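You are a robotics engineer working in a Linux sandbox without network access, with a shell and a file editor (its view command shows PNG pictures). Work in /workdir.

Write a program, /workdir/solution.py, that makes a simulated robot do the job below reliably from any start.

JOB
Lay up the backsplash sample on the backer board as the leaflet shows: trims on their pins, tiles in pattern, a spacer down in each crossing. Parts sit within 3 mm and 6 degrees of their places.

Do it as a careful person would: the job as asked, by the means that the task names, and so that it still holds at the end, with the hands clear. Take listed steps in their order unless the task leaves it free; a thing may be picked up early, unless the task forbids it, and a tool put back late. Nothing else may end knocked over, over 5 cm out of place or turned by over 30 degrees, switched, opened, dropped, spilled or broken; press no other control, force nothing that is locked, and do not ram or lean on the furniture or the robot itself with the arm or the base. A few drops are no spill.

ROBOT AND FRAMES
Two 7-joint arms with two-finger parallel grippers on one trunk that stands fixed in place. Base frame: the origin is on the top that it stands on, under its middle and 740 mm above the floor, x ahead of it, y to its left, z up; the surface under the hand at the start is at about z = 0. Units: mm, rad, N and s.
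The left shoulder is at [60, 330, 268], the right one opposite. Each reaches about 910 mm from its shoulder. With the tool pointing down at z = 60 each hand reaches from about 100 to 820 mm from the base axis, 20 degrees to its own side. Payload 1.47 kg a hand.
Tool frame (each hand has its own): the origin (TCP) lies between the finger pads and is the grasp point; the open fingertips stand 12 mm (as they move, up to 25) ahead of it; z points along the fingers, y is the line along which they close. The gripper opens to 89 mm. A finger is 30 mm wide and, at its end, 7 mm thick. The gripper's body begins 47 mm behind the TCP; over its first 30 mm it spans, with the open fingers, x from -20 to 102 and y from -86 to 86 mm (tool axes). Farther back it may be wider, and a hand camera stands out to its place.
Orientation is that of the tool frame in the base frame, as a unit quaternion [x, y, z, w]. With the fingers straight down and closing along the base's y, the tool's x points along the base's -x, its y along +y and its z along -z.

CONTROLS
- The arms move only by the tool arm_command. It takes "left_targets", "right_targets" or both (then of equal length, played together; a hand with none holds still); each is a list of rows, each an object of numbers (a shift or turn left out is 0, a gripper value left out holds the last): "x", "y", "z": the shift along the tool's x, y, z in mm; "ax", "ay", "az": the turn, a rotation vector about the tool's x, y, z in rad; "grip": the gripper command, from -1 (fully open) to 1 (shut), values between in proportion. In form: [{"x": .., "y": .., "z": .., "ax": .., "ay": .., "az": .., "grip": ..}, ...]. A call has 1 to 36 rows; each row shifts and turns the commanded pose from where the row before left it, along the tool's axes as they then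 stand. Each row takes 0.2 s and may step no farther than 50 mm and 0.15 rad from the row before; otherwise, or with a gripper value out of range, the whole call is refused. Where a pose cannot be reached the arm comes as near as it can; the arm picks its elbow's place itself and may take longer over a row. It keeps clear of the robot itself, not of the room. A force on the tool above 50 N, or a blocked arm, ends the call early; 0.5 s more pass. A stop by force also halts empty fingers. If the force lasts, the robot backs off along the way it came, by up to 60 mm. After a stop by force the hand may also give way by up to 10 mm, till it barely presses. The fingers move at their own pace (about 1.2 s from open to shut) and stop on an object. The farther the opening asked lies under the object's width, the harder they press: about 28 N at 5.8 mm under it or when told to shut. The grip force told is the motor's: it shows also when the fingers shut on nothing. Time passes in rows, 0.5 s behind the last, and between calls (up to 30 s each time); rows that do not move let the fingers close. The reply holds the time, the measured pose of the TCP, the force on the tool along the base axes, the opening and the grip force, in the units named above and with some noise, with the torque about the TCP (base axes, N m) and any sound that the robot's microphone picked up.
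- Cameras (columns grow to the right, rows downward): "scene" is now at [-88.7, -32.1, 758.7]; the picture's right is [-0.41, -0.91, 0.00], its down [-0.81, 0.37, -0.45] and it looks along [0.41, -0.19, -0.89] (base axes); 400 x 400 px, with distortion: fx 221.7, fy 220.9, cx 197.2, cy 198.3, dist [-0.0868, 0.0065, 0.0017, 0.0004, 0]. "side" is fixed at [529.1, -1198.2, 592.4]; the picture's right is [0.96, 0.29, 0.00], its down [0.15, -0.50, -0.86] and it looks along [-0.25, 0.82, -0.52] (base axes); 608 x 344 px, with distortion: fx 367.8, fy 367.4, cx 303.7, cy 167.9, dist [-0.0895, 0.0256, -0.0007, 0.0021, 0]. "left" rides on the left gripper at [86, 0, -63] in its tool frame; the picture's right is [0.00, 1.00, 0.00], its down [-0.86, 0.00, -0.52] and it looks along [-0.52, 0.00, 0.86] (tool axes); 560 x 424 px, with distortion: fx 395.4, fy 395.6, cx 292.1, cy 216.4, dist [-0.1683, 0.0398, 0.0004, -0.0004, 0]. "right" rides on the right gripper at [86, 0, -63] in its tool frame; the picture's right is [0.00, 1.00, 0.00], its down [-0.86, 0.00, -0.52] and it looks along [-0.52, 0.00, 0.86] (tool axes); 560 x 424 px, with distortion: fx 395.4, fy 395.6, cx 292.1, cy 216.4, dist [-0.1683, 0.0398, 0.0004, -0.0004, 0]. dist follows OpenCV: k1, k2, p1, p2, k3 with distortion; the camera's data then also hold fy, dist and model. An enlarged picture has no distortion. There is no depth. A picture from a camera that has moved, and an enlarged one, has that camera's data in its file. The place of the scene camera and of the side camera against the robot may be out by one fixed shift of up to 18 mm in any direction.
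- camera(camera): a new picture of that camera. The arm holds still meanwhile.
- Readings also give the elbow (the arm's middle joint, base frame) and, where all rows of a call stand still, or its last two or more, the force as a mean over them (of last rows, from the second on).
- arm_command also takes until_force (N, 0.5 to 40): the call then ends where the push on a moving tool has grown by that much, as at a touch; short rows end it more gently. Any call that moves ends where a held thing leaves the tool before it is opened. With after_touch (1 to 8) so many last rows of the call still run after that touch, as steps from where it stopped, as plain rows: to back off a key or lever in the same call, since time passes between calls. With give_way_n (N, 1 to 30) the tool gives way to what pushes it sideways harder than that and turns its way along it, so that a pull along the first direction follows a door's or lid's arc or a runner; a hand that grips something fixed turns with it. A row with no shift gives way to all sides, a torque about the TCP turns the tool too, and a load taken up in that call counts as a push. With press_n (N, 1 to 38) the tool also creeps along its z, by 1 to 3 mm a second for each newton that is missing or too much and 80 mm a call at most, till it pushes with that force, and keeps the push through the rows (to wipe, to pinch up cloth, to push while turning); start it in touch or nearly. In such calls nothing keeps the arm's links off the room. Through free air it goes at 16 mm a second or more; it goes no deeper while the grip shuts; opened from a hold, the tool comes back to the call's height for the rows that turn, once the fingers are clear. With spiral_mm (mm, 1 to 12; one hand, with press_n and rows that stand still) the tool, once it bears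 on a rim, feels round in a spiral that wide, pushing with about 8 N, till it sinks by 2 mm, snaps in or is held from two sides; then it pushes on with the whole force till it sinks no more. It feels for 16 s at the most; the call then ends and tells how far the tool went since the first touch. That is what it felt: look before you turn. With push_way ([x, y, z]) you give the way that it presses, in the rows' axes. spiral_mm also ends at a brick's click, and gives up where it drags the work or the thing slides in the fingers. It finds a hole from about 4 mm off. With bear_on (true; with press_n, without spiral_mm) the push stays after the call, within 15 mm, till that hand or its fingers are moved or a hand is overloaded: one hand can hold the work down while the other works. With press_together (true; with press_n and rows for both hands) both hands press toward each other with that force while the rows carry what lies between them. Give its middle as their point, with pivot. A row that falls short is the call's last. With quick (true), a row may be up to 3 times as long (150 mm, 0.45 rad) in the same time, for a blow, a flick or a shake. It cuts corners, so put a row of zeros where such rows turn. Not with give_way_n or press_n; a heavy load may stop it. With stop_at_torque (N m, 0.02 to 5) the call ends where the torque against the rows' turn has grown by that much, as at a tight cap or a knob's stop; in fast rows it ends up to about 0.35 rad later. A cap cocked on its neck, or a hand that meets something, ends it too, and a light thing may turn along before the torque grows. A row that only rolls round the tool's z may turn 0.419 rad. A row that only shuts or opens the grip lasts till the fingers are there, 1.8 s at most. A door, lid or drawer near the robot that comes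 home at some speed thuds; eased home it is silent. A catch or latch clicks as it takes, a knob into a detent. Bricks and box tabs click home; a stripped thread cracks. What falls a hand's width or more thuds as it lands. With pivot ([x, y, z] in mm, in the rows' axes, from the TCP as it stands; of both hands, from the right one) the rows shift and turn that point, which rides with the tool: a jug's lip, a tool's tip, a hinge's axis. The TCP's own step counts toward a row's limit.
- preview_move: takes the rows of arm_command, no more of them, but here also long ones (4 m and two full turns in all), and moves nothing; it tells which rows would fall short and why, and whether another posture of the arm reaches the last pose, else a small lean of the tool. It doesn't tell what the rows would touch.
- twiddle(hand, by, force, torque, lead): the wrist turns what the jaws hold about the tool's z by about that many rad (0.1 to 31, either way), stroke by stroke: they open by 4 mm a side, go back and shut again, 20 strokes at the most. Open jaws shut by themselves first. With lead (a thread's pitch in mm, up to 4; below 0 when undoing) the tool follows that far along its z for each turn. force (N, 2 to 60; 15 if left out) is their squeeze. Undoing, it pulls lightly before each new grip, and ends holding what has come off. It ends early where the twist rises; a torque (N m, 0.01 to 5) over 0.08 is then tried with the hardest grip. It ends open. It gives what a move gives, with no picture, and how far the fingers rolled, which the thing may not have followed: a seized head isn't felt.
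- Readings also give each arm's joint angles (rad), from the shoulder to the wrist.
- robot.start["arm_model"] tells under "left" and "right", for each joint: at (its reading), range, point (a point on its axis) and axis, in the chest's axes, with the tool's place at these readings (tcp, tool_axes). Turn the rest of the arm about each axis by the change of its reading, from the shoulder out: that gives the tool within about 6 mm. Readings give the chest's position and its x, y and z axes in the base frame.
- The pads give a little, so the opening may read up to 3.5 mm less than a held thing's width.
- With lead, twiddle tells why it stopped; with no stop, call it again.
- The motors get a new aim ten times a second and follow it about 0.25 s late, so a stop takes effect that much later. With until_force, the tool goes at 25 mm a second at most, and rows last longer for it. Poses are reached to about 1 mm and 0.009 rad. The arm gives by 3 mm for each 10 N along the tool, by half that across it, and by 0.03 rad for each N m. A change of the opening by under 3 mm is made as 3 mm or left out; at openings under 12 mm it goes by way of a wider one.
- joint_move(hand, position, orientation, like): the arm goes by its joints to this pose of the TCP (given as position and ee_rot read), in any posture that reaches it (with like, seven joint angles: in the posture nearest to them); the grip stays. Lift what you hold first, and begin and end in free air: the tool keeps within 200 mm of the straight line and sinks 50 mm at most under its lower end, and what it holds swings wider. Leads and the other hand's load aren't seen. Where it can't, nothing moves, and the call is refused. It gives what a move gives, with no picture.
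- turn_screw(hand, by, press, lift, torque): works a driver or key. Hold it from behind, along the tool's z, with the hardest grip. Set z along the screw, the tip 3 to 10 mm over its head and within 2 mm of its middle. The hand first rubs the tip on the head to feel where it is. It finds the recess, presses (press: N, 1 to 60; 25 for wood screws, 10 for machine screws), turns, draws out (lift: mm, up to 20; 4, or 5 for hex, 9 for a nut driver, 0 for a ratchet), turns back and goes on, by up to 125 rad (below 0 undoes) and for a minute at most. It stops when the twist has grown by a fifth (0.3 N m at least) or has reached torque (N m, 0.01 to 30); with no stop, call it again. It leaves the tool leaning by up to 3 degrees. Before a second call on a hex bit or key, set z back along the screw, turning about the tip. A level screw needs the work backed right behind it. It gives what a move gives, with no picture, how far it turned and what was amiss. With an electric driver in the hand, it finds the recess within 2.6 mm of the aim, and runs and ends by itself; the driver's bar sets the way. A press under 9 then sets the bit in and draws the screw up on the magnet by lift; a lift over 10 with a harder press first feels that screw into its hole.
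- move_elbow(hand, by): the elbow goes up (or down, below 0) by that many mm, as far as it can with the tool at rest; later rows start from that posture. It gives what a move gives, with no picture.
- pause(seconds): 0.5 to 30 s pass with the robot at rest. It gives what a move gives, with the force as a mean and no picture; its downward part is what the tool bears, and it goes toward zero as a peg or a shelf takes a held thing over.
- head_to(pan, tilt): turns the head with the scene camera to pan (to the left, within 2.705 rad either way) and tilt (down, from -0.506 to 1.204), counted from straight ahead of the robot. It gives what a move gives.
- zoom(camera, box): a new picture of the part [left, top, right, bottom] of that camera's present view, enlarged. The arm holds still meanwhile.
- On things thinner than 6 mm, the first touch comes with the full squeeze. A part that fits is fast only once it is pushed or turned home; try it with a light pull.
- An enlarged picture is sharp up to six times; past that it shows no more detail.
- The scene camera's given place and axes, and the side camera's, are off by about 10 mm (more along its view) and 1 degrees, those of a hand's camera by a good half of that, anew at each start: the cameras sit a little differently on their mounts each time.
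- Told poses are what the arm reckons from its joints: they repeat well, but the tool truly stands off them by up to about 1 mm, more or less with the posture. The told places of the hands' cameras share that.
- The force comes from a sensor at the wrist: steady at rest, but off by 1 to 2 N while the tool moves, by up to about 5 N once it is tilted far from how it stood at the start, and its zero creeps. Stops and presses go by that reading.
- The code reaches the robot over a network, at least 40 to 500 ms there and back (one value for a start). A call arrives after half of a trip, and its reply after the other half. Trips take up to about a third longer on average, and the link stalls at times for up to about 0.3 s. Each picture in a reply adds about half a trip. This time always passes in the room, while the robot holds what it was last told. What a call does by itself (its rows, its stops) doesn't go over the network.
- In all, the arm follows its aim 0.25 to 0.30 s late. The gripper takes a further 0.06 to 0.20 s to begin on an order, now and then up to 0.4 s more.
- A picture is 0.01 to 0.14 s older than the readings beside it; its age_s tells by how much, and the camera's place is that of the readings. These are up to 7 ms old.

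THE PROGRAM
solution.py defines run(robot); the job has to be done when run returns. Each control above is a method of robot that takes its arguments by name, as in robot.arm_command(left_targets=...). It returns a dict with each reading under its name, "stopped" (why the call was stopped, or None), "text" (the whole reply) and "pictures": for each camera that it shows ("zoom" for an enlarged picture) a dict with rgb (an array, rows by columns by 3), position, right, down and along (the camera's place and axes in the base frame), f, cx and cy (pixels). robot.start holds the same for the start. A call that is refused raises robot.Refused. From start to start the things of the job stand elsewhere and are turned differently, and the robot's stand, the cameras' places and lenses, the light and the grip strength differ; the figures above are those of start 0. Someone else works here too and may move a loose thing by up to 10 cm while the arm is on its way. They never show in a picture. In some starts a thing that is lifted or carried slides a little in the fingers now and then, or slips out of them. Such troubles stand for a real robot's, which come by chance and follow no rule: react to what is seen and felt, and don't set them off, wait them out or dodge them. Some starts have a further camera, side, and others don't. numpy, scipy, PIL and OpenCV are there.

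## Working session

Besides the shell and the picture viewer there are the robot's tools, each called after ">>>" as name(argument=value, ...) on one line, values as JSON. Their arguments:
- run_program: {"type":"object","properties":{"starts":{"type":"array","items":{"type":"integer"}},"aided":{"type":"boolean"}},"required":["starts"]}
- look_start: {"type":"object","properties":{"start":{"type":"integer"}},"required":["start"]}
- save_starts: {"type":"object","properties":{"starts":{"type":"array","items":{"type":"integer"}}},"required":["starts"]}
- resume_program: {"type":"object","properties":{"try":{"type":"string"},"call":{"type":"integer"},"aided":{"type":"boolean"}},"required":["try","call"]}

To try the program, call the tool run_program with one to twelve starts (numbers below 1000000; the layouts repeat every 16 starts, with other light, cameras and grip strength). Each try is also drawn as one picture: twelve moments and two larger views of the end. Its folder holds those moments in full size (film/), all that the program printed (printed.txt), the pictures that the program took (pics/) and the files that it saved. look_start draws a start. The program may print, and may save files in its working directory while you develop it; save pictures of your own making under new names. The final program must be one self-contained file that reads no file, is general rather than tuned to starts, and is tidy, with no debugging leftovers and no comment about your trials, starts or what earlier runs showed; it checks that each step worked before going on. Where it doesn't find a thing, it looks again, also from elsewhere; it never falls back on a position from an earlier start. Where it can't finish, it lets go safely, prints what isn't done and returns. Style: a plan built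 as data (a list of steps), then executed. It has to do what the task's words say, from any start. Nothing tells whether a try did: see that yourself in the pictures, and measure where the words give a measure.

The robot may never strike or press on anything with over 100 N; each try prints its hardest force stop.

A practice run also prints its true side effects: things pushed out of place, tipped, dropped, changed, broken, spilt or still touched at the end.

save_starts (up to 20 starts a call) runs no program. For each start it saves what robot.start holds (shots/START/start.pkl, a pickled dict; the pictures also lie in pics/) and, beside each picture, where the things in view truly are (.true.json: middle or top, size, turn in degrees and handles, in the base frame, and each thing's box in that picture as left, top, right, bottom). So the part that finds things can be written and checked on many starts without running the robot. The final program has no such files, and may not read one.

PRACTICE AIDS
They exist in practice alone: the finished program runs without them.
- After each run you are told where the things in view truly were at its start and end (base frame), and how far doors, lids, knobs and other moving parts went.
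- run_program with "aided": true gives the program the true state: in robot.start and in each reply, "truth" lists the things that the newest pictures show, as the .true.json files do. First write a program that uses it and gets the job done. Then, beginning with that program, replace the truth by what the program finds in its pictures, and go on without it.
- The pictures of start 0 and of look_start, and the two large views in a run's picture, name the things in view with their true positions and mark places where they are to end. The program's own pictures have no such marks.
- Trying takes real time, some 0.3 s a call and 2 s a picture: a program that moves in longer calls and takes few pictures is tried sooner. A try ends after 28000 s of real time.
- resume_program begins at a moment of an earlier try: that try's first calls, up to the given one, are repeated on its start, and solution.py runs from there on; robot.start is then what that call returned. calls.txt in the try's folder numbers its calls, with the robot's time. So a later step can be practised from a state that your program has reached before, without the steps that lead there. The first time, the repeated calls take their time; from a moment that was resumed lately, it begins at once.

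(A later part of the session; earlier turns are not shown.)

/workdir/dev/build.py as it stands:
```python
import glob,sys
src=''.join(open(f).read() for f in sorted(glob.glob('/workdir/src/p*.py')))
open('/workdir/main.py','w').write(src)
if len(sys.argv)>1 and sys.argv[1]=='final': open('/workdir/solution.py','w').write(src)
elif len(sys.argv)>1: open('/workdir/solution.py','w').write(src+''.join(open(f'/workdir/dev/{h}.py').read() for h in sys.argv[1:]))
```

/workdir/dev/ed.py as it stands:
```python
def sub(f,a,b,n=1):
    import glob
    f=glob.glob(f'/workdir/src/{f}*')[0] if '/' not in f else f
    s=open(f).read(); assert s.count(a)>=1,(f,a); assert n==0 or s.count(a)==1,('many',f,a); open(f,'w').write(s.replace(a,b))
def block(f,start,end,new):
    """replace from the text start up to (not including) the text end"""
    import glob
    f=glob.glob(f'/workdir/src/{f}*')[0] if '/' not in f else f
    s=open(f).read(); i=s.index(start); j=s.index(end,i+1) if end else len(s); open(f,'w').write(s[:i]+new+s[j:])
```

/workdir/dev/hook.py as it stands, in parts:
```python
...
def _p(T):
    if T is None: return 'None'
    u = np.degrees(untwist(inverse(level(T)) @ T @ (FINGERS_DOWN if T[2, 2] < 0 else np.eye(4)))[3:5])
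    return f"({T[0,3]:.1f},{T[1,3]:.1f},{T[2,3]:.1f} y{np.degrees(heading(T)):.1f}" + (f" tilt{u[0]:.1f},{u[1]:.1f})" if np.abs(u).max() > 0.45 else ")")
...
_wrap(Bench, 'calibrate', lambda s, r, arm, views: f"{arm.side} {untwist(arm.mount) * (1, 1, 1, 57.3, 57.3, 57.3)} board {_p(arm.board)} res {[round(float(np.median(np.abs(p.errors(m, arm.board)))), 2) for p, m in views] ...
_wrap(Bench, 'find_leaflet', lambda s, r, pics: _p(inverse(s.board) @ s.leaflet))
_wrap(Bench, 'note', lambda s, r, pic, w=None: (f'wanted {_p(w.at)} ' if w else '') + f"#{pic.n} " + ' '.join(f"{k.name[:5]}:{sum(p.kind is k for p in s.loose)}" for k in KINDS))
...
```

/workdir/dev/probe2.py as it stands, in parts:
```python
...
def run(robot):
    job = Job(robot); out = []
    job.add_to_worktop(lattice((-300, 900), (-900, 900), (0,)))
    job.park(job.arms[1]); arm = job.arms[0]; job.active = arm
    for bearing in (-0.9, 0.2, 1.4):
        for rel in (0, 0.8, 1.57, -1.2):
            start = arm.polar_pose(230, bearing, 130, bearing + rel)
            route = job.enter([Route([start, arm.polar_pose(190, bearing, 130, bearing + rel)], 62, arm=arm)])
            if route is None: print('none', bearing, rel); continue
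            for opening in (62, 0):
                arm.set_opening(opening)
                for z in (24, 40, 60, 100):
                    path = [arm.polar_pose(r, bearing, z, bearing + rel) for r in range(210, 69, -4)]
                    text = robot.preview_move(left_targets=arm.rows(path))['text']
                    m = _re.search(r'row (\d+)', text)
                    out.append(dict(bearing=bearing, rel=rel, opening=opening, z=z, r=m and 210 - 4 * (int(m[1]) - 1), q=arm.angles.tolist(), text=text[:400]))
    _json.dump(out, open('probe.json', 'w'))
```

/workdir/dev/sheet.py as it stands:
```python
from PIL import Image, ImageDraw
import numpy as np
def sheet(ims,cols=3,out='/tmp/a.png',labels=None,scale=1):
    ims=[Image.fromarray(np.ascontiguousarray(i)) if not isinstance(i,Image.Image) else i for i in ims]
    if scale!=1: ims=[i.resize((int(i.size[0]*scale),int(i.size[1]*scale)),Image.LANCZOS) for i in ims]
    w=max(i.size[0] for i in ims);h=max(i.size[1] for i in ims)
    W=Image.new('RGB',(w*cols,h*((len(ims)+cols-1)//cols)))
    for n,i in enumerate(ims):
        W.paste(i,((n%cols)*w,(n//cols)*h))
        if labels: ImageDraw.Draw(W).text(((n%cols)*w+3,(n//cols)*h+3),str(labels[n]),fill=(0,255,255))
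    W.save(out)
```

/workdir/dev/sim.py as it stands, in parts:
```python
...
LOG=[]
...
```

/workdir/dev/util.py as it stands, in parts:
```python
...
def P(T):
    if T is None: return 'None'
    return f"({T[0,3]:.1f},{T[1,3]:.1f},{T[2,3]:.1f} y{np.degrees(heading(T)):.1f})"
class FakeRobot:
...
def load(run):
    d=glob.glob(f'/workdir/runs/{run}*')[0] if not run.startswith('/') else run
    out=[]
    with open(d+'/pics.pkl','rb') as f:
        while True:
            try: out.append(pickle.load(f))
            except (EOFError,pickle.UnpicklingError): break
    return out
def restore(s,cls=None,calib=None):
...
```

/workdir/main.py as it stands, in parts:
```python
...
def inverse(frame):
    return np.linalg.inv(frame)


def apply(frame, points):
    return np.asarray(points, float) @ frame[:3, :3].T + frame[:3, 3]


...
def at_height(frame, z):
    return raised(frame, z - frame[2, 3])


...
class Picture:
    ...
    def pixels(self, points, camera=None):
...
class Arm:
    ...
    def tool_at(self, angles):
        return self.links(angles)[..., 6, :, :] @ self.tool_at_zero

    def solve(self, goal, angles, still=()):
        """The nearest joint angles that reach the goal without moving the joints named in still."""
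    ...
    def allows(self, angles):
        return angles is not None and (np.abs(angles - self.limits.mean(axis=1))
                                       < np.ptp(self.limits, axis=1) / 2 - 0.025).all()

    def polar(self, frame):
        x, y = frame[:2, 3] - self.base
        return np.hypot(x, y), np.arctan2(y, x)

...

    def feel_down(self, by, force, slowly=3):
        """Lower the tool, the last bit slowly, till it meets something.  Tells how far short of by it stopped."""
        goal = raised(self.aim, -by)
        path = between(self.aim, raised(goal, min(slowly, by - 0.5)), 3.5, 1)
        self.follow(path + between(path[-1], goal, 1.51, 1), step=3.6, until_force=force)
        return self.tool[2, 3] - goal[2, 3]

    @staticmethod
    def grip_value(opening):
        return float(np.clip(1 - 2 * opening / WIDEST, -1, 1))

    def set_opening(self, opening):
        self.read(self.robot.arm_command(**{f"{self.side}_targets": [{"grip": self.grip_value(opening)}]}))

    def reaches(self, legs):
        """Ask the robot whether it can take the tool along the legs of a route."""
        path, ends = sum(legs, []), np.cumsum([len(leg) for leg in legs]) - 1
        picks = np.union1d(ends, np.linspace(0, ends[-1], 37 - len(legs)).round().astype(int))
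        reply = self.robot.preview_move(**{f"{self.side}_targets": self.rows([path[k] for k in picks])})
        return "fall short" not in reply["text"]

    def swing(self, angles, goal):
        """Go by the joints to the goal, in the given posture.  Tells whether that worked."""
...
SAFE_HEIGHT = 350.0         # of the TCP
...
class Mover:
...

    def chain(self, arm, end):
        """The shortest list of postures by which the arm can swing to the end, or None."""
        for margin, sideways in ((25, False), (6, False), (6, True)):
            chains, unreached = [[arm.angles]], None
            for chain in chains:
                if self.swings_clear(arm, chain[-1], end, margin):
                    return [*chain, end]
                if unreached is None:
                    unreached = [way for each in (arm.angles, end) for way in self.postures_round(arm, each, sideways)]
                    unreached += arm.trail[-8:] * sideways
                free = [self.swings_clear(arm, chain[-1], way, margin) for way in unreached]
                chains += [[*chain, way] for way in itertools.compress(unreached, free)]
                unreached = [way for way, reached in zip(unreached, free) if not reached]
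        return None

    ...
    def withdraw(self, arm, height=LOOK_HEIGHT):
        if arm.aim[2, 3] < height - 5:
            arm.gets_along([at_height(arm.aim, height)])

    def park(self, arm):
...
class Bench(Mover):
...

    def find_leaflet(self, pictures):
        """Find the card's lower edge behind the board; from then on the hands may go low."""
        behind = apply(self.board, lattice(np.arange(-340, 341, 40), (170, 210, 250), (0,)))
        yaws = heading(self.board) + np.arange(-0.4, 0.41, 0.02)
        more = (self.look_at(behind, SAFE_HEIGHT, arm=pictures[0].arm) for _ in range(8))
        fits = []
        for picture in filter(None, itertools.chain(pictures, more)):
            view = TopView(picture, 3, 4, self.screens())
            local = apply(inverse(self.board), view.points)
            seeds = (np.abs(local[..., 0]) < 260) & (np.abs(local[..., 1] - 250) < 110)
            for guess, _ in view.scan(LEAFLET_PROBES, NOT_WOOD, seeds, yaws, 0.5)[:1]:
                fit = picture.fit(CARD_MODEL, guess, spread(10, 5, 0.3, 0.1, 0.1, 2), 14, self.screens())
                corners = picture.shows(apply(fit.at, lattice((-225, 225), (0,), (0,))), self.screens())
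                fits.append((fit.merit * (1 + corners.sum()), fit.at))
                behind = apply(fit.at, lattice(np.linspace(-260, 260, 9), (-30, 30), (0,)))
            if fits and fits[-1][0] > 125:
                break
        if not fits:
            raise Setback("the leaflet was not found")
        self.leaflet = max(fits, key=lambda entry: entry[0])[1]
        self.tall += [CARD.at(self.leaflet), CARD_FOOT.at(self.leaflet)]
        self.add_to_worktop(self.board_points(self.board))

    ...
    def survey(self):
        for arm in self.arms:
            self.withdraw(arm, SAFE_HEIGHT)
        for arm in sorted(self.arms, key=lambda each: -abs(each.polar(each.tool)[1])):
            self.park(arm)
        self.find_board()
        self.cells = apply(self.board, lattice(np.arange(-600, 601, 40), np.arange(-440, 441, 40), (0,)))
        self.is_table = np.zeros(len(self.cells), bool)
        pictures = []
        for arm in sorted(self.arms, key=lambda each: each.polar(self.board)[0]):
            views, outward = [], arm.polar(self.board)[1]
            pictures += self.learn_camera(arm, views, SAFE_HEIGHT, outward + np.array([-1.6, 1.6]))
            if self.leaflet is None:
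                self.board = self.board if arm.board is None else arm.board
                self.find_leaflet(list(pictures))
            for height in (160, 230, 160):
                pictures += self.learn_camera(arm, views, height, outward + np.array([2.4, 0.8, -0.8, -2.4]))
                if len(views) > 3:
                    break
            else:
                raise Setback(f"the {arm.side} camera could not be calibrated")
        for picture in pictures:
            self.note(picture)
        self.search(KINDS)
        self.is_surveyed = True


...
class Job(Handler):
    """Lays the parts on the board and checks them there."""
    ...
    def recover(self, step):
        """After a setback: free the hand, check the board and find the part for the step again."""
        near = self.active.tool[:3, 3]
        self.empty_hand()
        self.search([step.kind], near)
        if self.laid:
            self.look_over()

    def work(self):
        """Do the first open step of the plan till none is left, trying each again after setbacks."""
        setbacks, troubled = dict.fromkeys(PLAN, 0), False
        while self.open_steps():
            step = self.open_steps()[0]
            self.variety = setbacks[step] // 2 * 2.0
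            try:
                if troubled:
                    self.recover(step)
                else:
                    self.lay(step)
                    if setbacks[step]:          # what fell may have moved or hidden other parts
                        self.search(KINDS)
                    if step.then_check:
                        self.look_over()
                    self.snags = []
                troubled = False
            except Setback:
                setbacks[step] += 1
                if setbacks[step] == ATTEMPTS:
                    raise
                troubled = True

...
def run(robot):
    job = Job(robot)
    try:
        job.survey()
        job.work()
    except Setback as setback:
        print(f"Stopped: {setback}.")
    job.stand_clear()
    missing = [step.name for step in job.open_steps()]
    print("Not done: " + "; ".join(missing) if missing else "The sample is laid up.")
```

View /workdir/runs/030_start309/film.png

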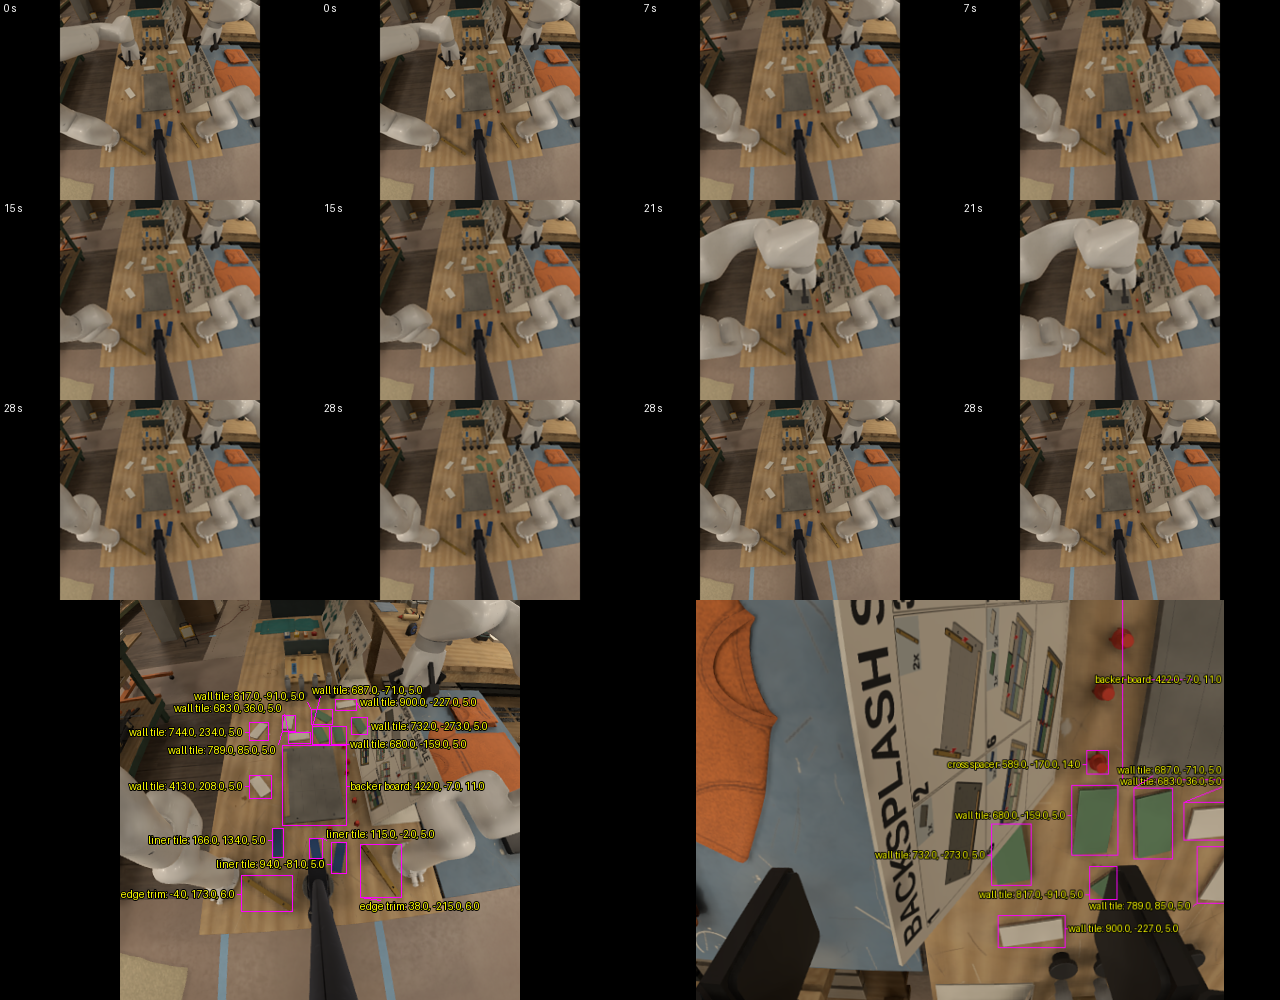

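```bash
cd /workdir && export OMP_NUM_THREADS=1 && ls shots | wc -l && cat > /tmp/a.py <<'E'
import sys,os; sys.path.insert(0,'/workdir/dev')
from util import *
for n in sorted(map(int,os.listdir('shots')),key=lambda n:(n%16,n)):
    b=Job(FakeRobot(n))
    odd=[f"{a.side} {a.angles} {P(a.tool)}" for a in b.arms if abs(a.angles[2])>0.5 or abs(a.angles[4])>0.5]
    if odd: print(n,n%16,odd)
E
python3 /tmp/a.py; ls shots | tr '\n' ' '
```

```text
17
1 1 ['right [ 1.32 -0.71 -0.73  2.12 -0.45  1.58 -2.43] (391.9,-246.1,342.6 y180.0)']
2 2 ['right [ 1.5  -0.68 -1.03  2.18 -0.58  1.39 -2.44] (444.8,-252.5,268.7 y180.0)']
3 3 ['right [ 1.22 -0.94 -0.67  2.27 -0.53  1.68 -2.42] (351.6,-300.9,330.2 y180.0)']
5 5 ['left [ 1.02 -0.21 -0.52  2.14 -0.12  1.19 -2.6 ] (438.5,147.9,261.3 y180.0)']
309 5 ['right [-1.48  0.84  2.05  1.86 -0.73  1.71 -2.51] (483.3,-326.8,339.4 y180.0)']
6 6 ['right [ 1.37 -0.62 -0.81  2.18 -0.44  1.43 -2.41] (409.0,-216.2,303.7 y180.0)']
8 8 ['left [ 0.12  0.31  0.55  1.62 -0.17  1.26 -2.45] (523.6,26.8,254.0 y180.0)', 'right [ 1.25 -0.73 -0.96  2.33 -0.59  1.33 -2.54] (422.0,-304.5,241.6 y180.0)']
10 10 ['left [-0.91 -0.43  0.54  2.28  0.23  1.25  2.65] (414.4,433.2,269.4 y180.0)']
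11 11 ['right [ 1.29 -0.74 -0.74  2.21 -0.47  1.52 -2.42] (387.6,-252.1,316.9 y180.0)']
12 12 ['right [ 1.4  -0.55 -0.86  2.21 -0.42  1.33 -2.42] (417.5,-199.4,276.9 y180.0)']
13 13 ['right [ 1.28 -0.78 -0.71  2.17 -0.48  1.61 -2.43] (379.7,-264.7,339.0 y180.0)']
14 14 ['right [ 1.3  -0.74 -0.78  2.28 -0.5   1.46 -2.41] (389.7,-248.5,292.1 y180.0)']
0 1 10 11 12 13 14 15 2 3 309 4 5 6 7 8 9 
```

>>> save_starts(starts=[400,401,402,403,404,405,406,407,408,409,410,411,412,413,414,415,421,437,453,469])

```text
shots/400: start.pkl, pics/000_scene.true.json, pics/000_right.true.json, pics/000_left.true.json, pics/000_side.true.json
shots/401: start.pkl, pics/000_scene.true.json, pics/000_right.true.json, pics/000_left.true.json, pics/000_side.true.json
shots/402: start.pkl, pics/000_scene.true.json, pics/000_right.true.json, pics/000_left.true.json, pics/000_side.true.json
shots/403: start.pkl, pics/000_scene.true.json, pics/000_right.true.json, pics/000_left.true.json, pics/000_side.true.json
shots/404: start.pkl, pics/000_scene.true.json, pics/000_right.true.json, pics/000_left.true.json, pics/000_side.true.json
shots/405: start.pkl, pics/000_scene.true.json, pics/000_right.true.json, pics/000_left.true.json, pics/000_side.true.json
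shots/406: start.pkl, pics/000_scene.true.json, pics/000_right.true.json, pics/000_left.true.json, pics/000_side.true.json
shots/407: start.pkl, pics/000_scene.true.json, pics/000_right.true.json, pics/000_left.true.json, pics/000_side.true.json
shots/408: start.pkl, pics/000_scene.true.json, pics/000_right.true.json, pics/000_left.true.json, pics/000_side.true.json
shots/409: start.pkl, pics/000_scene.true.json, pics/000_right.true.json, pics/000_left.true.json, pics/000_side.true.json
shots/410: start.pkl, pics/000_scene.true.json, pics/000_right.true.json, pics/000_left.true.json, pics/000_side.true.json
shots/411: start.pkl, pics/000_scene.true.json, pics/000_right.true.json, pics/000_left.true.json, pics/000_side.true.json
shots/412: start.pkl, pics/000_scene.true.json, pics/000_right.true.json, pics/000_left.true.json, pics/000_side.true.json
shots/413: start.pkl, pics/000_scene.true.json, pics/000_right.true.json, pics/000_left.true.json, pics/000_side.true.json
shots/414: start.pkl, pics/000_scene.true.json, pics/000_right.true.json, pics/000_left.true.json, pics/000_side.true.json
shots/415: start.pkl, pics/000_scene.true.json, pics/000_right.true.json, pics/000_left.true.json, pics/000_side.true.json
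shots/421: start.pkl, pics/000_scene.true.json, pics/000_right.true.json, pics/000_left.true.json, pics/000_side.true.json
shots/437: start.pkl, pics/000_scene.true.json, pics/000_right.true.json, pics/000_left.true.json, pics/000_side.true.json
shots/453: start.pkl, pics/000_scene.true.json, pics/000_right.true.json, pics/000_left.true.json, pics/000_side.true.json
shots/469: start.pkl, pics/000_scene.true.json, pics/000_right.true.json, pics/000_left.true.json, pics/000_side.true.json
```

>>> save_starts(starts=[416,417,418,419,420,422,423,424,425,426,427,428,429,430,431,485,501,517,440,456])

```text
shots/416: start.pkl, pics/000_scene.true.json, pics/000_right.true.json, pics/000_left.true.json, pics/000_side.true.json
shots/417: start.pkl, pics/000_scene.true.json, pics/000_right.true.json, pics/000_left.true.json, pics/000_side.true.json
shots/418: start.pkl, pics/000_scene.true.json, pics/000_right.true.json, pics/000_left.true.json, pics/000_side.true.json
shots/419: start.pkl, pics/000_scene.true.json, pics/000_right.true.json, pics/000_left.true.json, pics/000_side.true.json
shots/420: start.pkl, pics/000_scene.true.json, pics/000_right.true.json, pics/000_left.true.json, pics/000_side.true.json
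shots/422: start.pkl, pics/000_scene.true.json, pics/000_right.true.json, pics/000_left.true.json, pics/000_side.true.json
shots/423: start.pkl, pics/000_scene.true.json, pics/000_right.true.json, pics/000_left.true.json, pics/000_side.true.json
shots/424: start.pkl, pics/000_scene.true.json, pics/000_right.true.json, pics/000_left.true.json, pics/000_side.true.json
shots/425: start.pkl, pics/000_scene.true.json, pics/000_right.true.json, pics/000_left.true.json, pics/000_side.true.json
shots/426: start.pkl, pics/000_scene.true.json, pics/000_right.true.json, pics/000_left.true.json, pics/000_side.true.json
shots/427: start.pkl, pics/000_scene.true.json, pics/000_right.true.json, pics/000_left.true.json, pics/000_side.true.json
shots/428: start.pkl, pics/000_scene.true.json, pics/000_right.true.json, pics/000_left.true.json, pics/000_side.true.json
shots/429: start.pkl, pics/000_scene.true.json, pics/000_right.true.json, pics/000_left.true.json, pics/000_side.true.json
shots/430: start.pkl, pics/000_scene.true.json, pics/000_right.true.json, pics/000_left.true.json, pics/000_side.true.json
shots/431: start.pkl, pics/000_scene.true.json, pics/000_right.true.json, pics/000_left.true.json, pics/000_side.true.json
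shots/485: start.pkl, pics/000_scene.true.json, pics/000_right.true.json, pics/000_left.true.json, pics/000_side.true.json
shots/501: start.pkl, pics/000_scene.true.json, pics/000_right.true.json, pics/000_left.true.json, pics/000_side.true.json
shots/517: start.pkl, pics/000_scene.true.json, pics/000_right.true.json, pics/000_left.true.json, pics/000_side.true.json
shots/440: start.pkl, pics/000_scene.true.json, pics/000_right.true.json, pics/000_left.true.json, pics/000_side.true.json
shots/456: start.pkl, pics/000_scene.true.json, pics/000_right.true.json, pics/000_left.true.json, pics/000_side.true.json
```

```bash
cd /workdir && export OMP_NUM_THREADS=1 && cat > dev/t_start.py <<'E'
import sys,os; sys.path.insert(0,'/workdir/dev')
from sim import *
bad=0
for n in sorted(map(int,os.listdir('/workdir/shots')),key=lambda n:(n%16,n)):
    b=Job(FakeRobot(n)); LOG.clear()
    info=[f"{a.side[0]} {a.angles} {P(a.tool)}" for a in b.arms if abs(a.angles[2])>1.1 or abs(a.angles[4])>1]
    for arm in b.arms: b.withdraw(arm,SAFE_HEIGHT)
    ok=[b.park(arm) for arm in sorted(b.arms,key=lambda each:-abs(each.polar(each.tool)[1]))]
    if info or not all(ok) or LOG: print(n,n%16,ok,info,[len(a.trail) for a in b.arms],LOG[:1])
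E
python3 dev/t_start.py
```

```text
417 1 [True, True] ['r [ 1.83 -0.7  -1.51  1.78 -0.7   1.44 -2.69] (562.6,-358.2,262.7 y180.0)'] [2, 2] []
309 5 [True, False] ['r [-1.48  0.84  2.05  1.86 -0.73  1.71 -2.51] (483.3,-326.8,339.4 y180.0)'] [2, 0] ['travel-fail (483.3,-326.8,350.0 y180.0)->(25.0,-728.6,400.0 y-95.0)']
405 5 [True, True] ['r [-1.25  0.56  1.76  1.75 -0.56  1.52 -2.57] (532.7,-262.9,321.8 y179.9)'] [2, 3] []
437 5 [True, False] ['r [-1.35  0.94  2.15  2.02 -0.75  1.71 -2.21] (437.8,-240.6,319.8 y180.0)'] [2, 0] ['travel-fail (437.8,-240.6,350.0 y180.0)->(25.1,-728.3,400.0 y-95.0)']
453 5 [True, True] ['r [-1.48  0.81  1.96  2.17 -0.74  1.4  -2.37] (464.6,-263.4,237.7 y180.0)'] [2, 4] []
485 5 [True, True] ['r [-1.05  0.48  1.38  1.67 -0.48  1.39 -2.75] (583.0,-300.9,282.3 y180.0)'] [2, 3] []
517 5 [True, True] ['r [-1.36  0.57  1.72  1.78 -0.56  1.48 -2.69] (542.1,-320.5,305.7 y180.0)'] [2, 3] []
456 8 [True, True] ['r [ 1.34 -0.55 -1.18  2.1  -0.53  1.31 -2.77] (485.2,-356.7,257.9 y179.8)'] [2, 2] []
```

```bash
cd /workdir && export OMP_NUM_THREADS=1 && python3 - <<'E'
import sys; sys.path.insert(0,'/workdir/dev')
from ed import *
sub('p5','''    def chain(self, arm, end):
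''','''    @staticmethod
    def postures_between(arm, start, end):
        """Postures on the direct way by the joints, with the hand lifted where that way dips."""
        ways = [arm.solve(at_height(arm.tool_at(way), SAFE_HEIGHT + 40), way) for way in np.linspace(start, end, 6)]
        return [way for way in ways if arm.allows(way)]

    def chain(self, arm, end):
''')
sub('p5','''                    unreached += arm.trail[-8:] * sideways
''','''                    if sideways:
                        unreached += arm.trail[-8:] + self.postures_between(arm, arm.angles, end)
''')
sub('p6','''    def find_leaflet(self, pictures):''','''    def find_leaflet(self, arm, pictures):''')
sub('p6','''arm=pictures[0].arm)''','''arm=arm)''')
sub('p6','''self.find_leaflet(list(pictures))''','''self.find_leaflet(arm, list(pictures))''')
sub('/workdir/dev/hook.py',"lambda s, r, pics: _p(inverse(s.board)","lambda s, r, arm, pics: _p(inverse(s.board)")
sub('p8','''                if troubled:
                    self.recover(step)
''','''                if not self.is_surveyed:
                    self.survey()
                elif troubled:
                    self.recover(step)
''')
sub('p8','''        job.survey()
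        job.work()
''','''        job.work()
''')
E
python3 dev/build.py; python3 dev/t_start.py; dev/L 030_start304 150 200 | cut -c1-200; dev/L 030_start310 158 180
```

```text
417 1 [True, True] ['r [ 1.83 -0.7  -1.51  1.78 -0.7   1.44 -2.69] (562.6,-358.2,262.7 y180.0)'] [2, 2] []
309 5 [True, True] ['r [-1.48  0.84  2.05  1.86 -0.73  1.71 -2.51] (483.3,-326.8,339.4 y180.0)'] [2, 3] []
405 5 [True, True] ['r [-1.25  0.56  1.76  1.75 -0.56  1.52 -2.57] (532.7,-262.9,321.8 y179.9)'] [2, 3] []
437 5 [True, True] ['r [-1.35  0.94  2.15  2.02 -0.75  1.71 -2.21] (437.8,-240.6,319.8 y180.0)'] [2, 4] []
453 5 [True, True] ['r [-1.48  0.81  1.96  2.17 -0.74  1.4  -2.37] (464.6,-263.4,237.7 y180.0)'] [2, 3] []
485 5 [True, True] ['r [-1.05  0.48  1.38  1.67 -0.48  1.39 -2.75] (583.0,-300.9,282.3 y180.0)'] [2, 3] []
517 5 [True, True] ['r [-1.36  0.57  1.72  1.78 -0.56  1.48 -2.69] (542.1,-320.5,305.7 y180.0)'] [2, 3] []
456 8 [True, True] ['r [ 1.34 -0.55 -1.18  2.1  -0.53  1.31 -2.77] (485.2,-356.7,257.9 y179.8)'] [2, 2] []
[ 154.0 c73] feel_down by 15.0 short 2.2
[ 156.5 c76] picture #21 right
[ 156.5 c76] fit_board #21 hits 117/117 pin53 d [-0.24 0.27 -0.44 -0.04 0.02 -0.06]
[ 156.5 c76] gauge #21 trim (-169.6,3.5,12.0 y90.0) 181/186 pin55
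[ 156.5 c76] finish ----- left trim
[ 156.5 c76] lay ===== left trim: (-169.6,3.5,12.0 y90.0) misfit 0.54
[ 165.1 c81] enter 24 routes -> right cost 1.7 (470.3,-730.5,100.0 y-15.5) (470.3,-730.5,26.8 y-15.5) (470.3,-730.5,71.8 y-15.5) (303.4,-443.5,71.8 y-1.6) (303.4,-443.5,5
[ 165.1 c82] picture #22 right
[ 165.1 c82] note wanted (466.0,-728.9,0.0 y164.3) #22 green:4 white:5 blue :3 trim:1 space:6
[ 168.0 c84] enter 24 routes -> right cost 1.7 (470.8,-730.3,100.0 y-15.7) (470.8,-730.3,26.8 y-15.7) (470.8,-730.3,71.8 y-15.7) (303.4,-443.5,71.8 y-1.6) (303.4,-443.5,5
[ 169.8 c86] picture #23 right
[ 169.8 c86] note wanted (496.7,-748.2,0.0 y163.7) #23 green:4 white:5 blue :3 trim:1 space:6
[ 169.8 c86] SETBACK the trim has moved
[ 180.9 c91] enter 250 routes -> right cost -12.0 (403.6,-162.9,170.0 y0.0)
[ 180.9 c92] picture #24 right
[ 180.9 c92] fit_board #24 hits 601/632 pin293 d [-0.08 0.01 -0.28 0.03 0.03 0.02]
[ 180.9 c92] note #24 green:4 white:5 blue :3 trim:1 space:6
[ 180.9 c92] doubtful_steps DOUBT []
[ 188.5 c96] enter 24 routes -> right cost 1.8 (501.5,-749.7,100.0 y-16.3) (501.5,-749.7,26.8 y-16.3) (501.5,-749.7,71.8 y-16.3) (303.4,-443.5,71.8 y-1.6) (303.4,-443.5,5
[ 188.5 c97] picture #25 right
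[ 188.5 c97] note wanted (502.0,-750.5,0.0 y163.7) #25 green:4 white:5 blue :3 trim:1 space:6
[ 190.7 c99] enter 24 routes -> right cost 1.8 (506.8,-751.9,100.0 y-16.3) (506.8,-751.9,26.8 y-16.3) (506.8,-751.9,71.8 y-16.3) (303.4,-443.5,71.8 y-1.6) (303.4,-443.5,5
[ 192.5 c101] picture #26 right
[ 192.5 c101] note wanted (532.3,-759.6,0.0 y163.7) #26 green:4 white:5 blue :3 trim:1 space:6
[ 192.5 c101] SETBACK the trim has moved
[ 164.4 c85] enter 24 routes -> right cost 1.7 (378.5,-675.5,100.0 y10.9) (378.5,-675.5,26.8 y10.9) (378.5,-675.5,71.8 y10.9) (322.8,-351.2,71.8 y-0.1) (322.8,-351.2,53.8
[ 164.4 c86] picture #25 right
[ 164.4 c86] note wanted (373.6,-676.3,0.0 y10.8) #25 green:4 white:5 blue :3 trim:1 space:6
[ 167.3 c88] enter 24 routes -> right cost 1.7 (378.6,-675.3,100.0 y10.8) (378.6,-675.3,26.8 y10.8) (378.6,-675.3,71.8 y10.8) (322.8,-351.2,71.8 y-0.1) (322.8,-351.2,53.8
[ 168.8 c90] picture #26 right
[ 168.8 c90] SETBACK the trim is not where it was
[ 172.7 c92] enter 250 routes -> right cost -11.9 (398.5,-698.6,200.0 y-30.0)
[ 172.7 c93] picture #27 right
[ 172.7 c93] note #27 green:4 white:5 blue :3 trim:1 space:6
[ 178.2 c95] enter 250 routes -> right cost -12.0 (375.6,-70.6,170.0 y90.0)
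[ 178.2 c96] picture #28 right
[ 178.2 c96] fit_board #28 hits 742/748 pin337 d [-0.57 0.4 0.24 -0.03 -0.13 -0. ]
[ 178.2 c96] note #28 green:4 white:5 blue :3 trim:1 space:6
```

```bash
cd /workdir && dev/L 030_start307 850 970 | grep -av "fit_board\|picture" | cut -c1-150 | head -120
```

```text
[ 851.1 c680] feel_down by 15.0 short 12.5
[ 852.1 c682] in_hand #150 hold (0.6,0.0,36.9 y-0.2) 46/46 pin32
[ 852.1 c682] line_up goal (359.7,-135.6,49.0 y90.0) from (360.0,-136.0,63.7 y90.2)
[ 854.4 c684] feel_down by 15.0 short 12.3
[ 855.5 c686] in_hand #151 hold (0.8,0.0,36.9 y-0.2) 46/46 pin32
[ 855.5 c686] line_up goal (359.6,-135.4,49.0 y89.9) from (359.9,-135.4,63.9 y90.2)
[ 857.7 c688] feel_down by 15.0 short 12.3
[ 858.7 c690] in_hand #152 hold (0.4,0.0,36.9 y0.3) 44/46 pin32
[ 858.7 c690] line_up goal (359.7,-135.7,48.8 y90.4) from (358.9,-135.6,63.7 y90.2)
[ 861.0 c692] feel_down by 15.0 short 12.7
[ 862.0 c694] in_hand #153 hold (0.5,0.0,36.9 y-0.1) 45/46 pin32
[ 862.0 c694] line_up goal (359.8,-135.7,48.9 y90.1) from (360.3,-135.7,63.7 y90.2)
[ 865.4 c697] feel_down by 15.0 short 12.3
[ 866.4 c699] in_hand #154 hold (0.3,-0.2,36.9 y-0.4) 46/47 pin33
[ 866.4 c699] line_up goal (359.9,-135.9,48.8 y89.8) from (360.4,-136.7,63.7 y90.1)
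[ 868.7 c701] feel_down by 15.0 short 12.5
[ 869.7 c703] in_hand #155 hold (0.4,-0.2,36.9 y0.1) 46/46 pin32
[ 869.7 c703] line_up goal (360.0,-136.1,48.8 y90.2) from (360.2,-136.1,63.9 y89.7)
[ 872.8 c706] feel_down by 15.0 short 12.5
[ 873.8 c708] in_hand #156 hold (0.7,0.1,36.9 y0.4) 46/47 pin32
[ 873.8 c708] line_up goal (359.9,-135.6,48.9 y90.6) from (360.2,-136.0,63.6 y90.2)
[ 876.1 c710] feel_down by 15.0 short 12.3
[ 877.1 c712] in_hand #157 hold (0.4,0.3,36.9 y0.3) 45/48 pin33
[ 877.1 c712] line_up goal (359.8,-135.7,48.7 y90.4) from (359.5,-135.1,63.9 y90.6)
[ 880.5 c715] feel_down by 15.0 short 12.6
[ 881.6 c716] SETBACK the spacer does not go down
[ 888.6 c718] feel_down by 49.2 short 4.1
[ 896.4 c723] enter 250 routes -> right cost -12.0 (335.6,-187.2,170.0 y0.0)
[ 896.4 c724] note #158 green:0 white:0 blue :0 trim:0 space:2
[ 900.7 c725] enter 249 routes -> right cost -12.0 (293.5,-148.9,170.0 y150.0)
[ 900.7 c726] note #159 green:0 white:0 blue :0 trim:0 space:2
[ 902.6 c727] enter 249 routes -> right cost -11.6 (331.9,-225.6,170.0 y150.0)
[ 902.6 c728] note #160 green:0 white:0 blue :0 trim:0 space:2
[ 905.0 c729] enter 250 routes -> right cost -12.0 (372.2,-117.0,170.0 y180.0)
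[ 905.0 c730] note #161 green:0 white:0 blue :0 trim:0 space:2
[ 905.0 c730] doubtful_steps DOUBT [] [cpu 2.54]
[ 909.4 c733] enter 384 routes -> right cost 0.7 (471.3,-316.9,100.0 y95.7) (471.3,-316.9,37.1 y95.7) (471.3,-316.9,82.1 y95.7) (359.9,-136.4,82.1 y89
[ 909.4 c734] note wanted (472.3,-318.0,0.0 y98.0) #162 green:0 white:0 blue :0 trim:0 space:2
[ 910.8 c736] enter 192 routes -> right cost 0.8 (472.3,-318.0,100.0 y98.0) (472.3,-318.0,37.1 y98.0) (472.3,-318.0,82.1 y98.0) (359.9,-136.4,82.1 y89
[ 911.8 c738] note wanted (471.9,-317.9,0.0 y97.0) #163 green:0 white:0 blue :0 trim:0 space:2
[ 915.5 c740] feel_down by 28.0 short 0.2
[ 917.7 c741] pick_up spacer (471.9,-317.9,0.0 y97.0) hold (0.0,0.0,37.3 y0.0) w 14.1
[ 921.9 c744] in_hand #164 hold (-0.3,-0.0,37.3 y0.7) 44/46 pin30
[ 921.9 c744] line_up goal (360.0,-136.4,49.2 y90.9) from (359.7,-136.5,64.3 y89.4)
[ 924.2 c746] feel_down by 15.0 short 12.6
[ 925.2 c748] in_hand #165 hold (-0.2,0.1,37.3 y0.8) 47/47 pin33
[ 925.2 c748] line_up goal (360.0,-136.4,49.1 y90.9) from (359.9,-136.5,63.8 y90.6)
[ 927.6 c750] feel_down by 15.0 short 12.6
[ 928.6 c752] in_hand #166 hold (0.0,0.1,37.3 y0.1) 47/47 pin33
[ 928.6 c752] line_up goal (360.1,-136.2,49.2 y90.3) from (360.0,-136.2,64.1 y90.6)
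[ 930.9 c754] feel_down by 15.0 short 12.2
[ 931.9 c756] in_hand #167 hold (0.1,0.1,37.3 y0.4) 47/47 pin33
[ 931.9 c756] line_up goal (360.0,-136.0,49.3 y90.5) from (359.6,-135.7,64.7 y90.2)
[ 934.4 c758] feel_down by 15.0 short 11.9
[ 935.4 c760] in_hand #168 hold (-0.5,0.4,37.3 y0.3) 46/48 pin33
[ 935.4 c760] line_up goal (359.5,-136.6,49.0 y90.5) from (359.5,-135.9,63.9 y90.2)
[ 937.7 c762] feel_down by 15.0 short 11.9
[ 938.7 c764] in_hand #169 hold (0.2,0.2,37.3 y0.3) 47/47 pin33
[ 938.7 c764] line_up goal (359.5,-135.9,49.3 y90.5) from (359.1,-136.8,64.2 y90.2)
[ 941.2 c766] feel_down by 15.0 short 12.4
[ 942.2 c768] in_hand #170 hold (0.3,0.1,37.3 y0.5) 47/47 pin33
[ 942.2 c768] line_up goal (359.8,-136.0,49.3 y90.7) from (359.7,-136.1,63.9 y90.2)
[ 944.6 c770] feel_down by 15.0 short 11.5
[ 945.6 c772] in_hand #171 hold (-0.1,0.2,37.3 y0.3) 46/47 pin32
[ 945.6 c772] line_up goal (359.7,-136.1,49.1 y90.5) from (359.5,-136.0,64.5 y90.6)
[ 948.8 c775] feel_down by 15.0 short 12.4
[ 949.9 c777] in_hand #172 hold (-0.2,-0.1,37.3 y-0.1) 45/46 pin31
[ 949.9 c777] line_up goal (359.8,-136.3,49.2 y90.1) from (359.8,-136.0,64.0 y90.6)
[ 952.9 c780] feel_down by 15.0 short 12.4
[ 954.0 c782] in_hand #173 hold (-0.1,0.2,37.3 y0.5) 48/48 pin34
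[ 954.0 c782] line_up goal (359.7,-136.1,49.1 y90.7) from (359.6,-136.6,63.9 y90.2)
[ 956.5 c784] feel_down by 15.0 short 11.5
[ 957.5 c785] SETBACK the spacer does not go down
[ 964.7 c787] feel_down by 48.8 short 3.6
```

```bash
cd /workdir && export OMP_NUM_THREADS=1; grep -a "=====" runs/030_start307/log.txt | cut -c1-110; dev/L 030_start307 965 1030 | grep -av "fit_board\|picture" | cut -c1-150 | head -40; cat dev/show.py | head -30
```

```text
[ 131.2 c74] lay ===== left trim: (-169.6,2.9,12.0 y90.0) misfit 0.24 [cpu 0.56]
[ 157.7 c95] lay ===== right trim: (168.9,3.2,12.0 y89.7) misfit 0.50 [cpu 0.44]
[ 201.3 c139] lay ===== left white tile of row 1: (-108.6,-69.8,12.0 y0.1) misfit 0.46 [cpu 0.86]
[ 236.7 c171] lay ===== right white tile of row 1: (108.7,-70.2,12.0 y0.1) misfit 0.60 [cpu 0.62]
[ 270.7 c203] lay ===== middle green tile of row 1: (0.6,-70.4,12.0 y0.2) misfit 0.81 [cpu 0.48]
[ 307.6 c235] lay ===== left green tile of row 2: (-108.3,-15.4,12.0 y0.5) misfit 0.51 [cpu 0.61]
[ 358.6 c272] lay ===== right green tile of row 2: (108.9,-15.4,12.0 y-0.4) misfit 0.76 [cpu 0.75]
[ 396.7 c304] lay ===== middle white tile of row 2: (-0.5,-15.7,12.0 y0.2) misfit 0.46 [cpu 0.53]
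[ 438.0 c337] lay ===== left blue liner of row 3: (-107.4,31.0,12.0 y0.1) misfit 0.91 [cpu 0.80]
[ 480.5 c377] lay ===== right blue liner of row 3: (108.0,31.5,12.0 y0.4) misfit 1.04 [cpu 0.63]
[ 516.6 c409] lay ===== middle blue liner of row 3: (-0.2,31.0,12.0 y0.0) misfit 0.55 [cpu 0.69]
[ 552.1 c440] lay ===== left white tile of row 4: (-108.9,77.2,12.0 y0.4) misfit 0.84 [cpu 0.45]
[ 590.1 c473] lay ===== right white tile of row 4: (108.4,76.4,12.0 y0.1) misfit 0.38 [cpu 0.65]
[ 694.6 c556] lay ===== middle green tile of row 4: (-0.3,74.5,12.0 y2.1) misfit 2.19 [cpu 1.64]
[ 734.5 c584] lay ===== left spacer over row 1: (-54.6,-44.2,12.0 y-0.1) misfit 0.95 [cpu 0.67]
[ 761.7 c605] lay ===== right spacer over row 1: (54.5,-42.5,12.0 y-0.2) misfit 0.36 [cpu 0.84]
[ 793.7 c634] lay ===== left spacer over row 2: (-53.7,11.2,12.0 y0.3) misfit 0.23 [cpu 1.28]
[ 827.6 c659] lay ===== right spacer over row 2: (55.2,11.8,12.0 y-0.1) misfit 0.77 [cpu 0.91]
[1014.8 c819] lay ===== left spacer over row 3: (-53.5,49.8,12.0 y-0.2) misfit 0.35 [cpu 0.62]
[1036.4 c840] lay ===== right spacer over row 3: (55.2,50.4,12.0 y0.1) misfit 0.93 [cpu 0.56]
[ 973.1 c792] enter 250 routes -> right cost -12.0 (335.6,-187.2,170.0 y0.0)
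[ 973.1 c793] note #174 green:0 white:0 blue :0 trim:0 space:2
[ 977.4 c794] enter 249 routes -> right cost -12.0 (293.5,-148.9,170.0 y150.0)
[ 977.4 c795] note #175 green:0 white:0 blue :0 trim:0 space:2
[ 979.4 c796] enter 249 routes -> right cost -11.6 (331.9,-225.6,170.0 y150.0)
[ 979.4 c797] note #176 green:0 white:0 blue :0 trim:0 space:2
[ 982.0 c798] enter 250 routes -> right cost -12.0 (372.2,-117.0,170.0 y180.0)
[ 982.0 c799] note #177 green:0 white:0 blue :0 trim:0 space:2
[ 982.0 c799] doubtful_steps DOUBT [] [cpu 2.57]
[ 989.7 c802] enter 384 routes -> right cost 1.5 (463.3,-438.6,100.0 y-88.0) (463.3,-438.6,37.1 y-88.0) (463.3,-438.6,82.1 y-88.0) (359.9,-136.4,82.1 
[ 989.7 c803] note wanted (463.7,-437.5,0.0 y47.5) #178 green:0 white:0 blue :0 trim:0 space:2
[ 992.0 c805] enter 192 routes -> right cost 1.4 (463.7,-437.5,100.0 y-132.5) (463.7,-437.5,37.1 y-132.5) (463.7,-437.5,82.1 y-132.5) (359.9,-136.4,82
[ 993.0 c807] note wanted (463.5,-437.9,0.0 y46.7) #179 green:0 white:0 blue :0 trim:0 space:2
[ 996.0 c808] feel_down by 28.0 short -0.1
[ 997.7 c809] pick_up spacer (463.5,-437.9,0.0 y46.7) hold (0.0,0.0,36.9 y180.0) w 14.1
[1009.0 c813] in_hand #180 hold (-0.1,0.0,36.9 y-178.5) 42/42 pin28
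[1009.0 c813] line_up goal (360.0,-136.0,48.5 y-178.4) from (359.0,-136.5,63.9 y179.7)
[1012.9 c816] feel_down by 15.0 short 3.8
[1014.8 c819] gauge #181 spacer (-53.5,49.8,12.0 y-0.2) 55/55 pin32
[1014.8 c819] finish ----- left spacer over row 3
[1014.8 c819] lay ===== left spacer over row 3: (-53.5,49.8,12.0 y-0.2) misfit 0.35
[1019.1 c823] enter 192 routes -> right cost 0.5 (472.0,-317.4,100.0 y94.0) (472.0,-317.4,37.1 y94.0) (472.0,-317.4,82.1 y94.0) (360.9,-244.5,82.1 y89
[1019.1 c824] note wanted (472.7,-317.9,0.0 y98.9) #182 green:0 white:0 blue :0 trim:0 space:1
[1020.4 c826] enter 192 routes -> right cost 0.5 (472.7,-317.9,100.0 y98.9) (472.7,-317.9,37.1 y98.9) (472.7,-317.9,82.1 y98.9) (360.9,-244.5,82.1 y89
[1021.4 c828] note wanted (472.5,-317.7,0.0 y97.8) #183 green:0 white:0 blue :0 trim:0 space:1
[1025.2 c830] feel_down by 28.0 short 0.5
[1027.2 c831] pick_up spacer (472.5,-317.7,0.0 y97.8) hold (0.0,0.0,37.8 y0.0) w 14.1
import sys; sys.path.insert(0,'/workdir/dev')
from util import *
# usage: show.py run:n run:n ... ; draws known loose parts
ims=[];lab=[];C={}
for a in sys.argv[1:]:
    run,n=a.split(':'); run=run if '_' in run else glob.glob(f'/workdir/runs/*_start{run}')[-1].split('/')[-1]
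    if run not in C: C[run]={s['n']:s for s in load(run)}
    for k in n.split(','):
        b,pic=restore(C[run][int(k)]); nxt=C[run].get(int(k)+1,C[run][int(k)]); K={x.name:x for x in (*KINDS,*FALLEN.values())}
        items=[(K[nm].body.at(at),(255,0,255)) for nm,at,_ in nxt['loose']]+[(s,(0,255,255)) for s in b.tall[2:]]
        ims.append(draw(pic,items)); lab.append(f'{run[-3:]} #{k}')
sheet(ims,cols=min(3,len(ims)),out='/tmp/v.png',labels=lab)
```

```bash
cd /workdir && export OMP_NUM_THREADS=1; cat > /tmp/a.py <<'E'
import sys; sys.path.insert(0,'/workdir/dev')
from util import *
S={s['n']:s for s in load('030_start307')}
ims=[]
for n in (150,161,170,160):
    b,pic=restore(S[n]); im=cv2.resize(pic.rgb,None,fx=1.15,fy=1.15,interpolation=cv2.INTER_CUBIC)
    c=pic.pixels(apply(b.board,[(-54,49.6,21)]))[0].astype(int); h=70
    crop=cv2.copyMakeBorder(pic.rgb,h,h,h,h,0)[c[1]:c[1]+2*h,c[0]:c[0]+2*h]
    ims.append(np.hstack([im[:480,:640],cv2.resize(crop,(480,480),interpolation=cv2.INTER_CUBIC)]))
cv2.imwrite('/tmp/v.png',np.vstack(ims[:2])[...,::-1])
E
python3 /tmp/a.py
```

```text
(no output)
```

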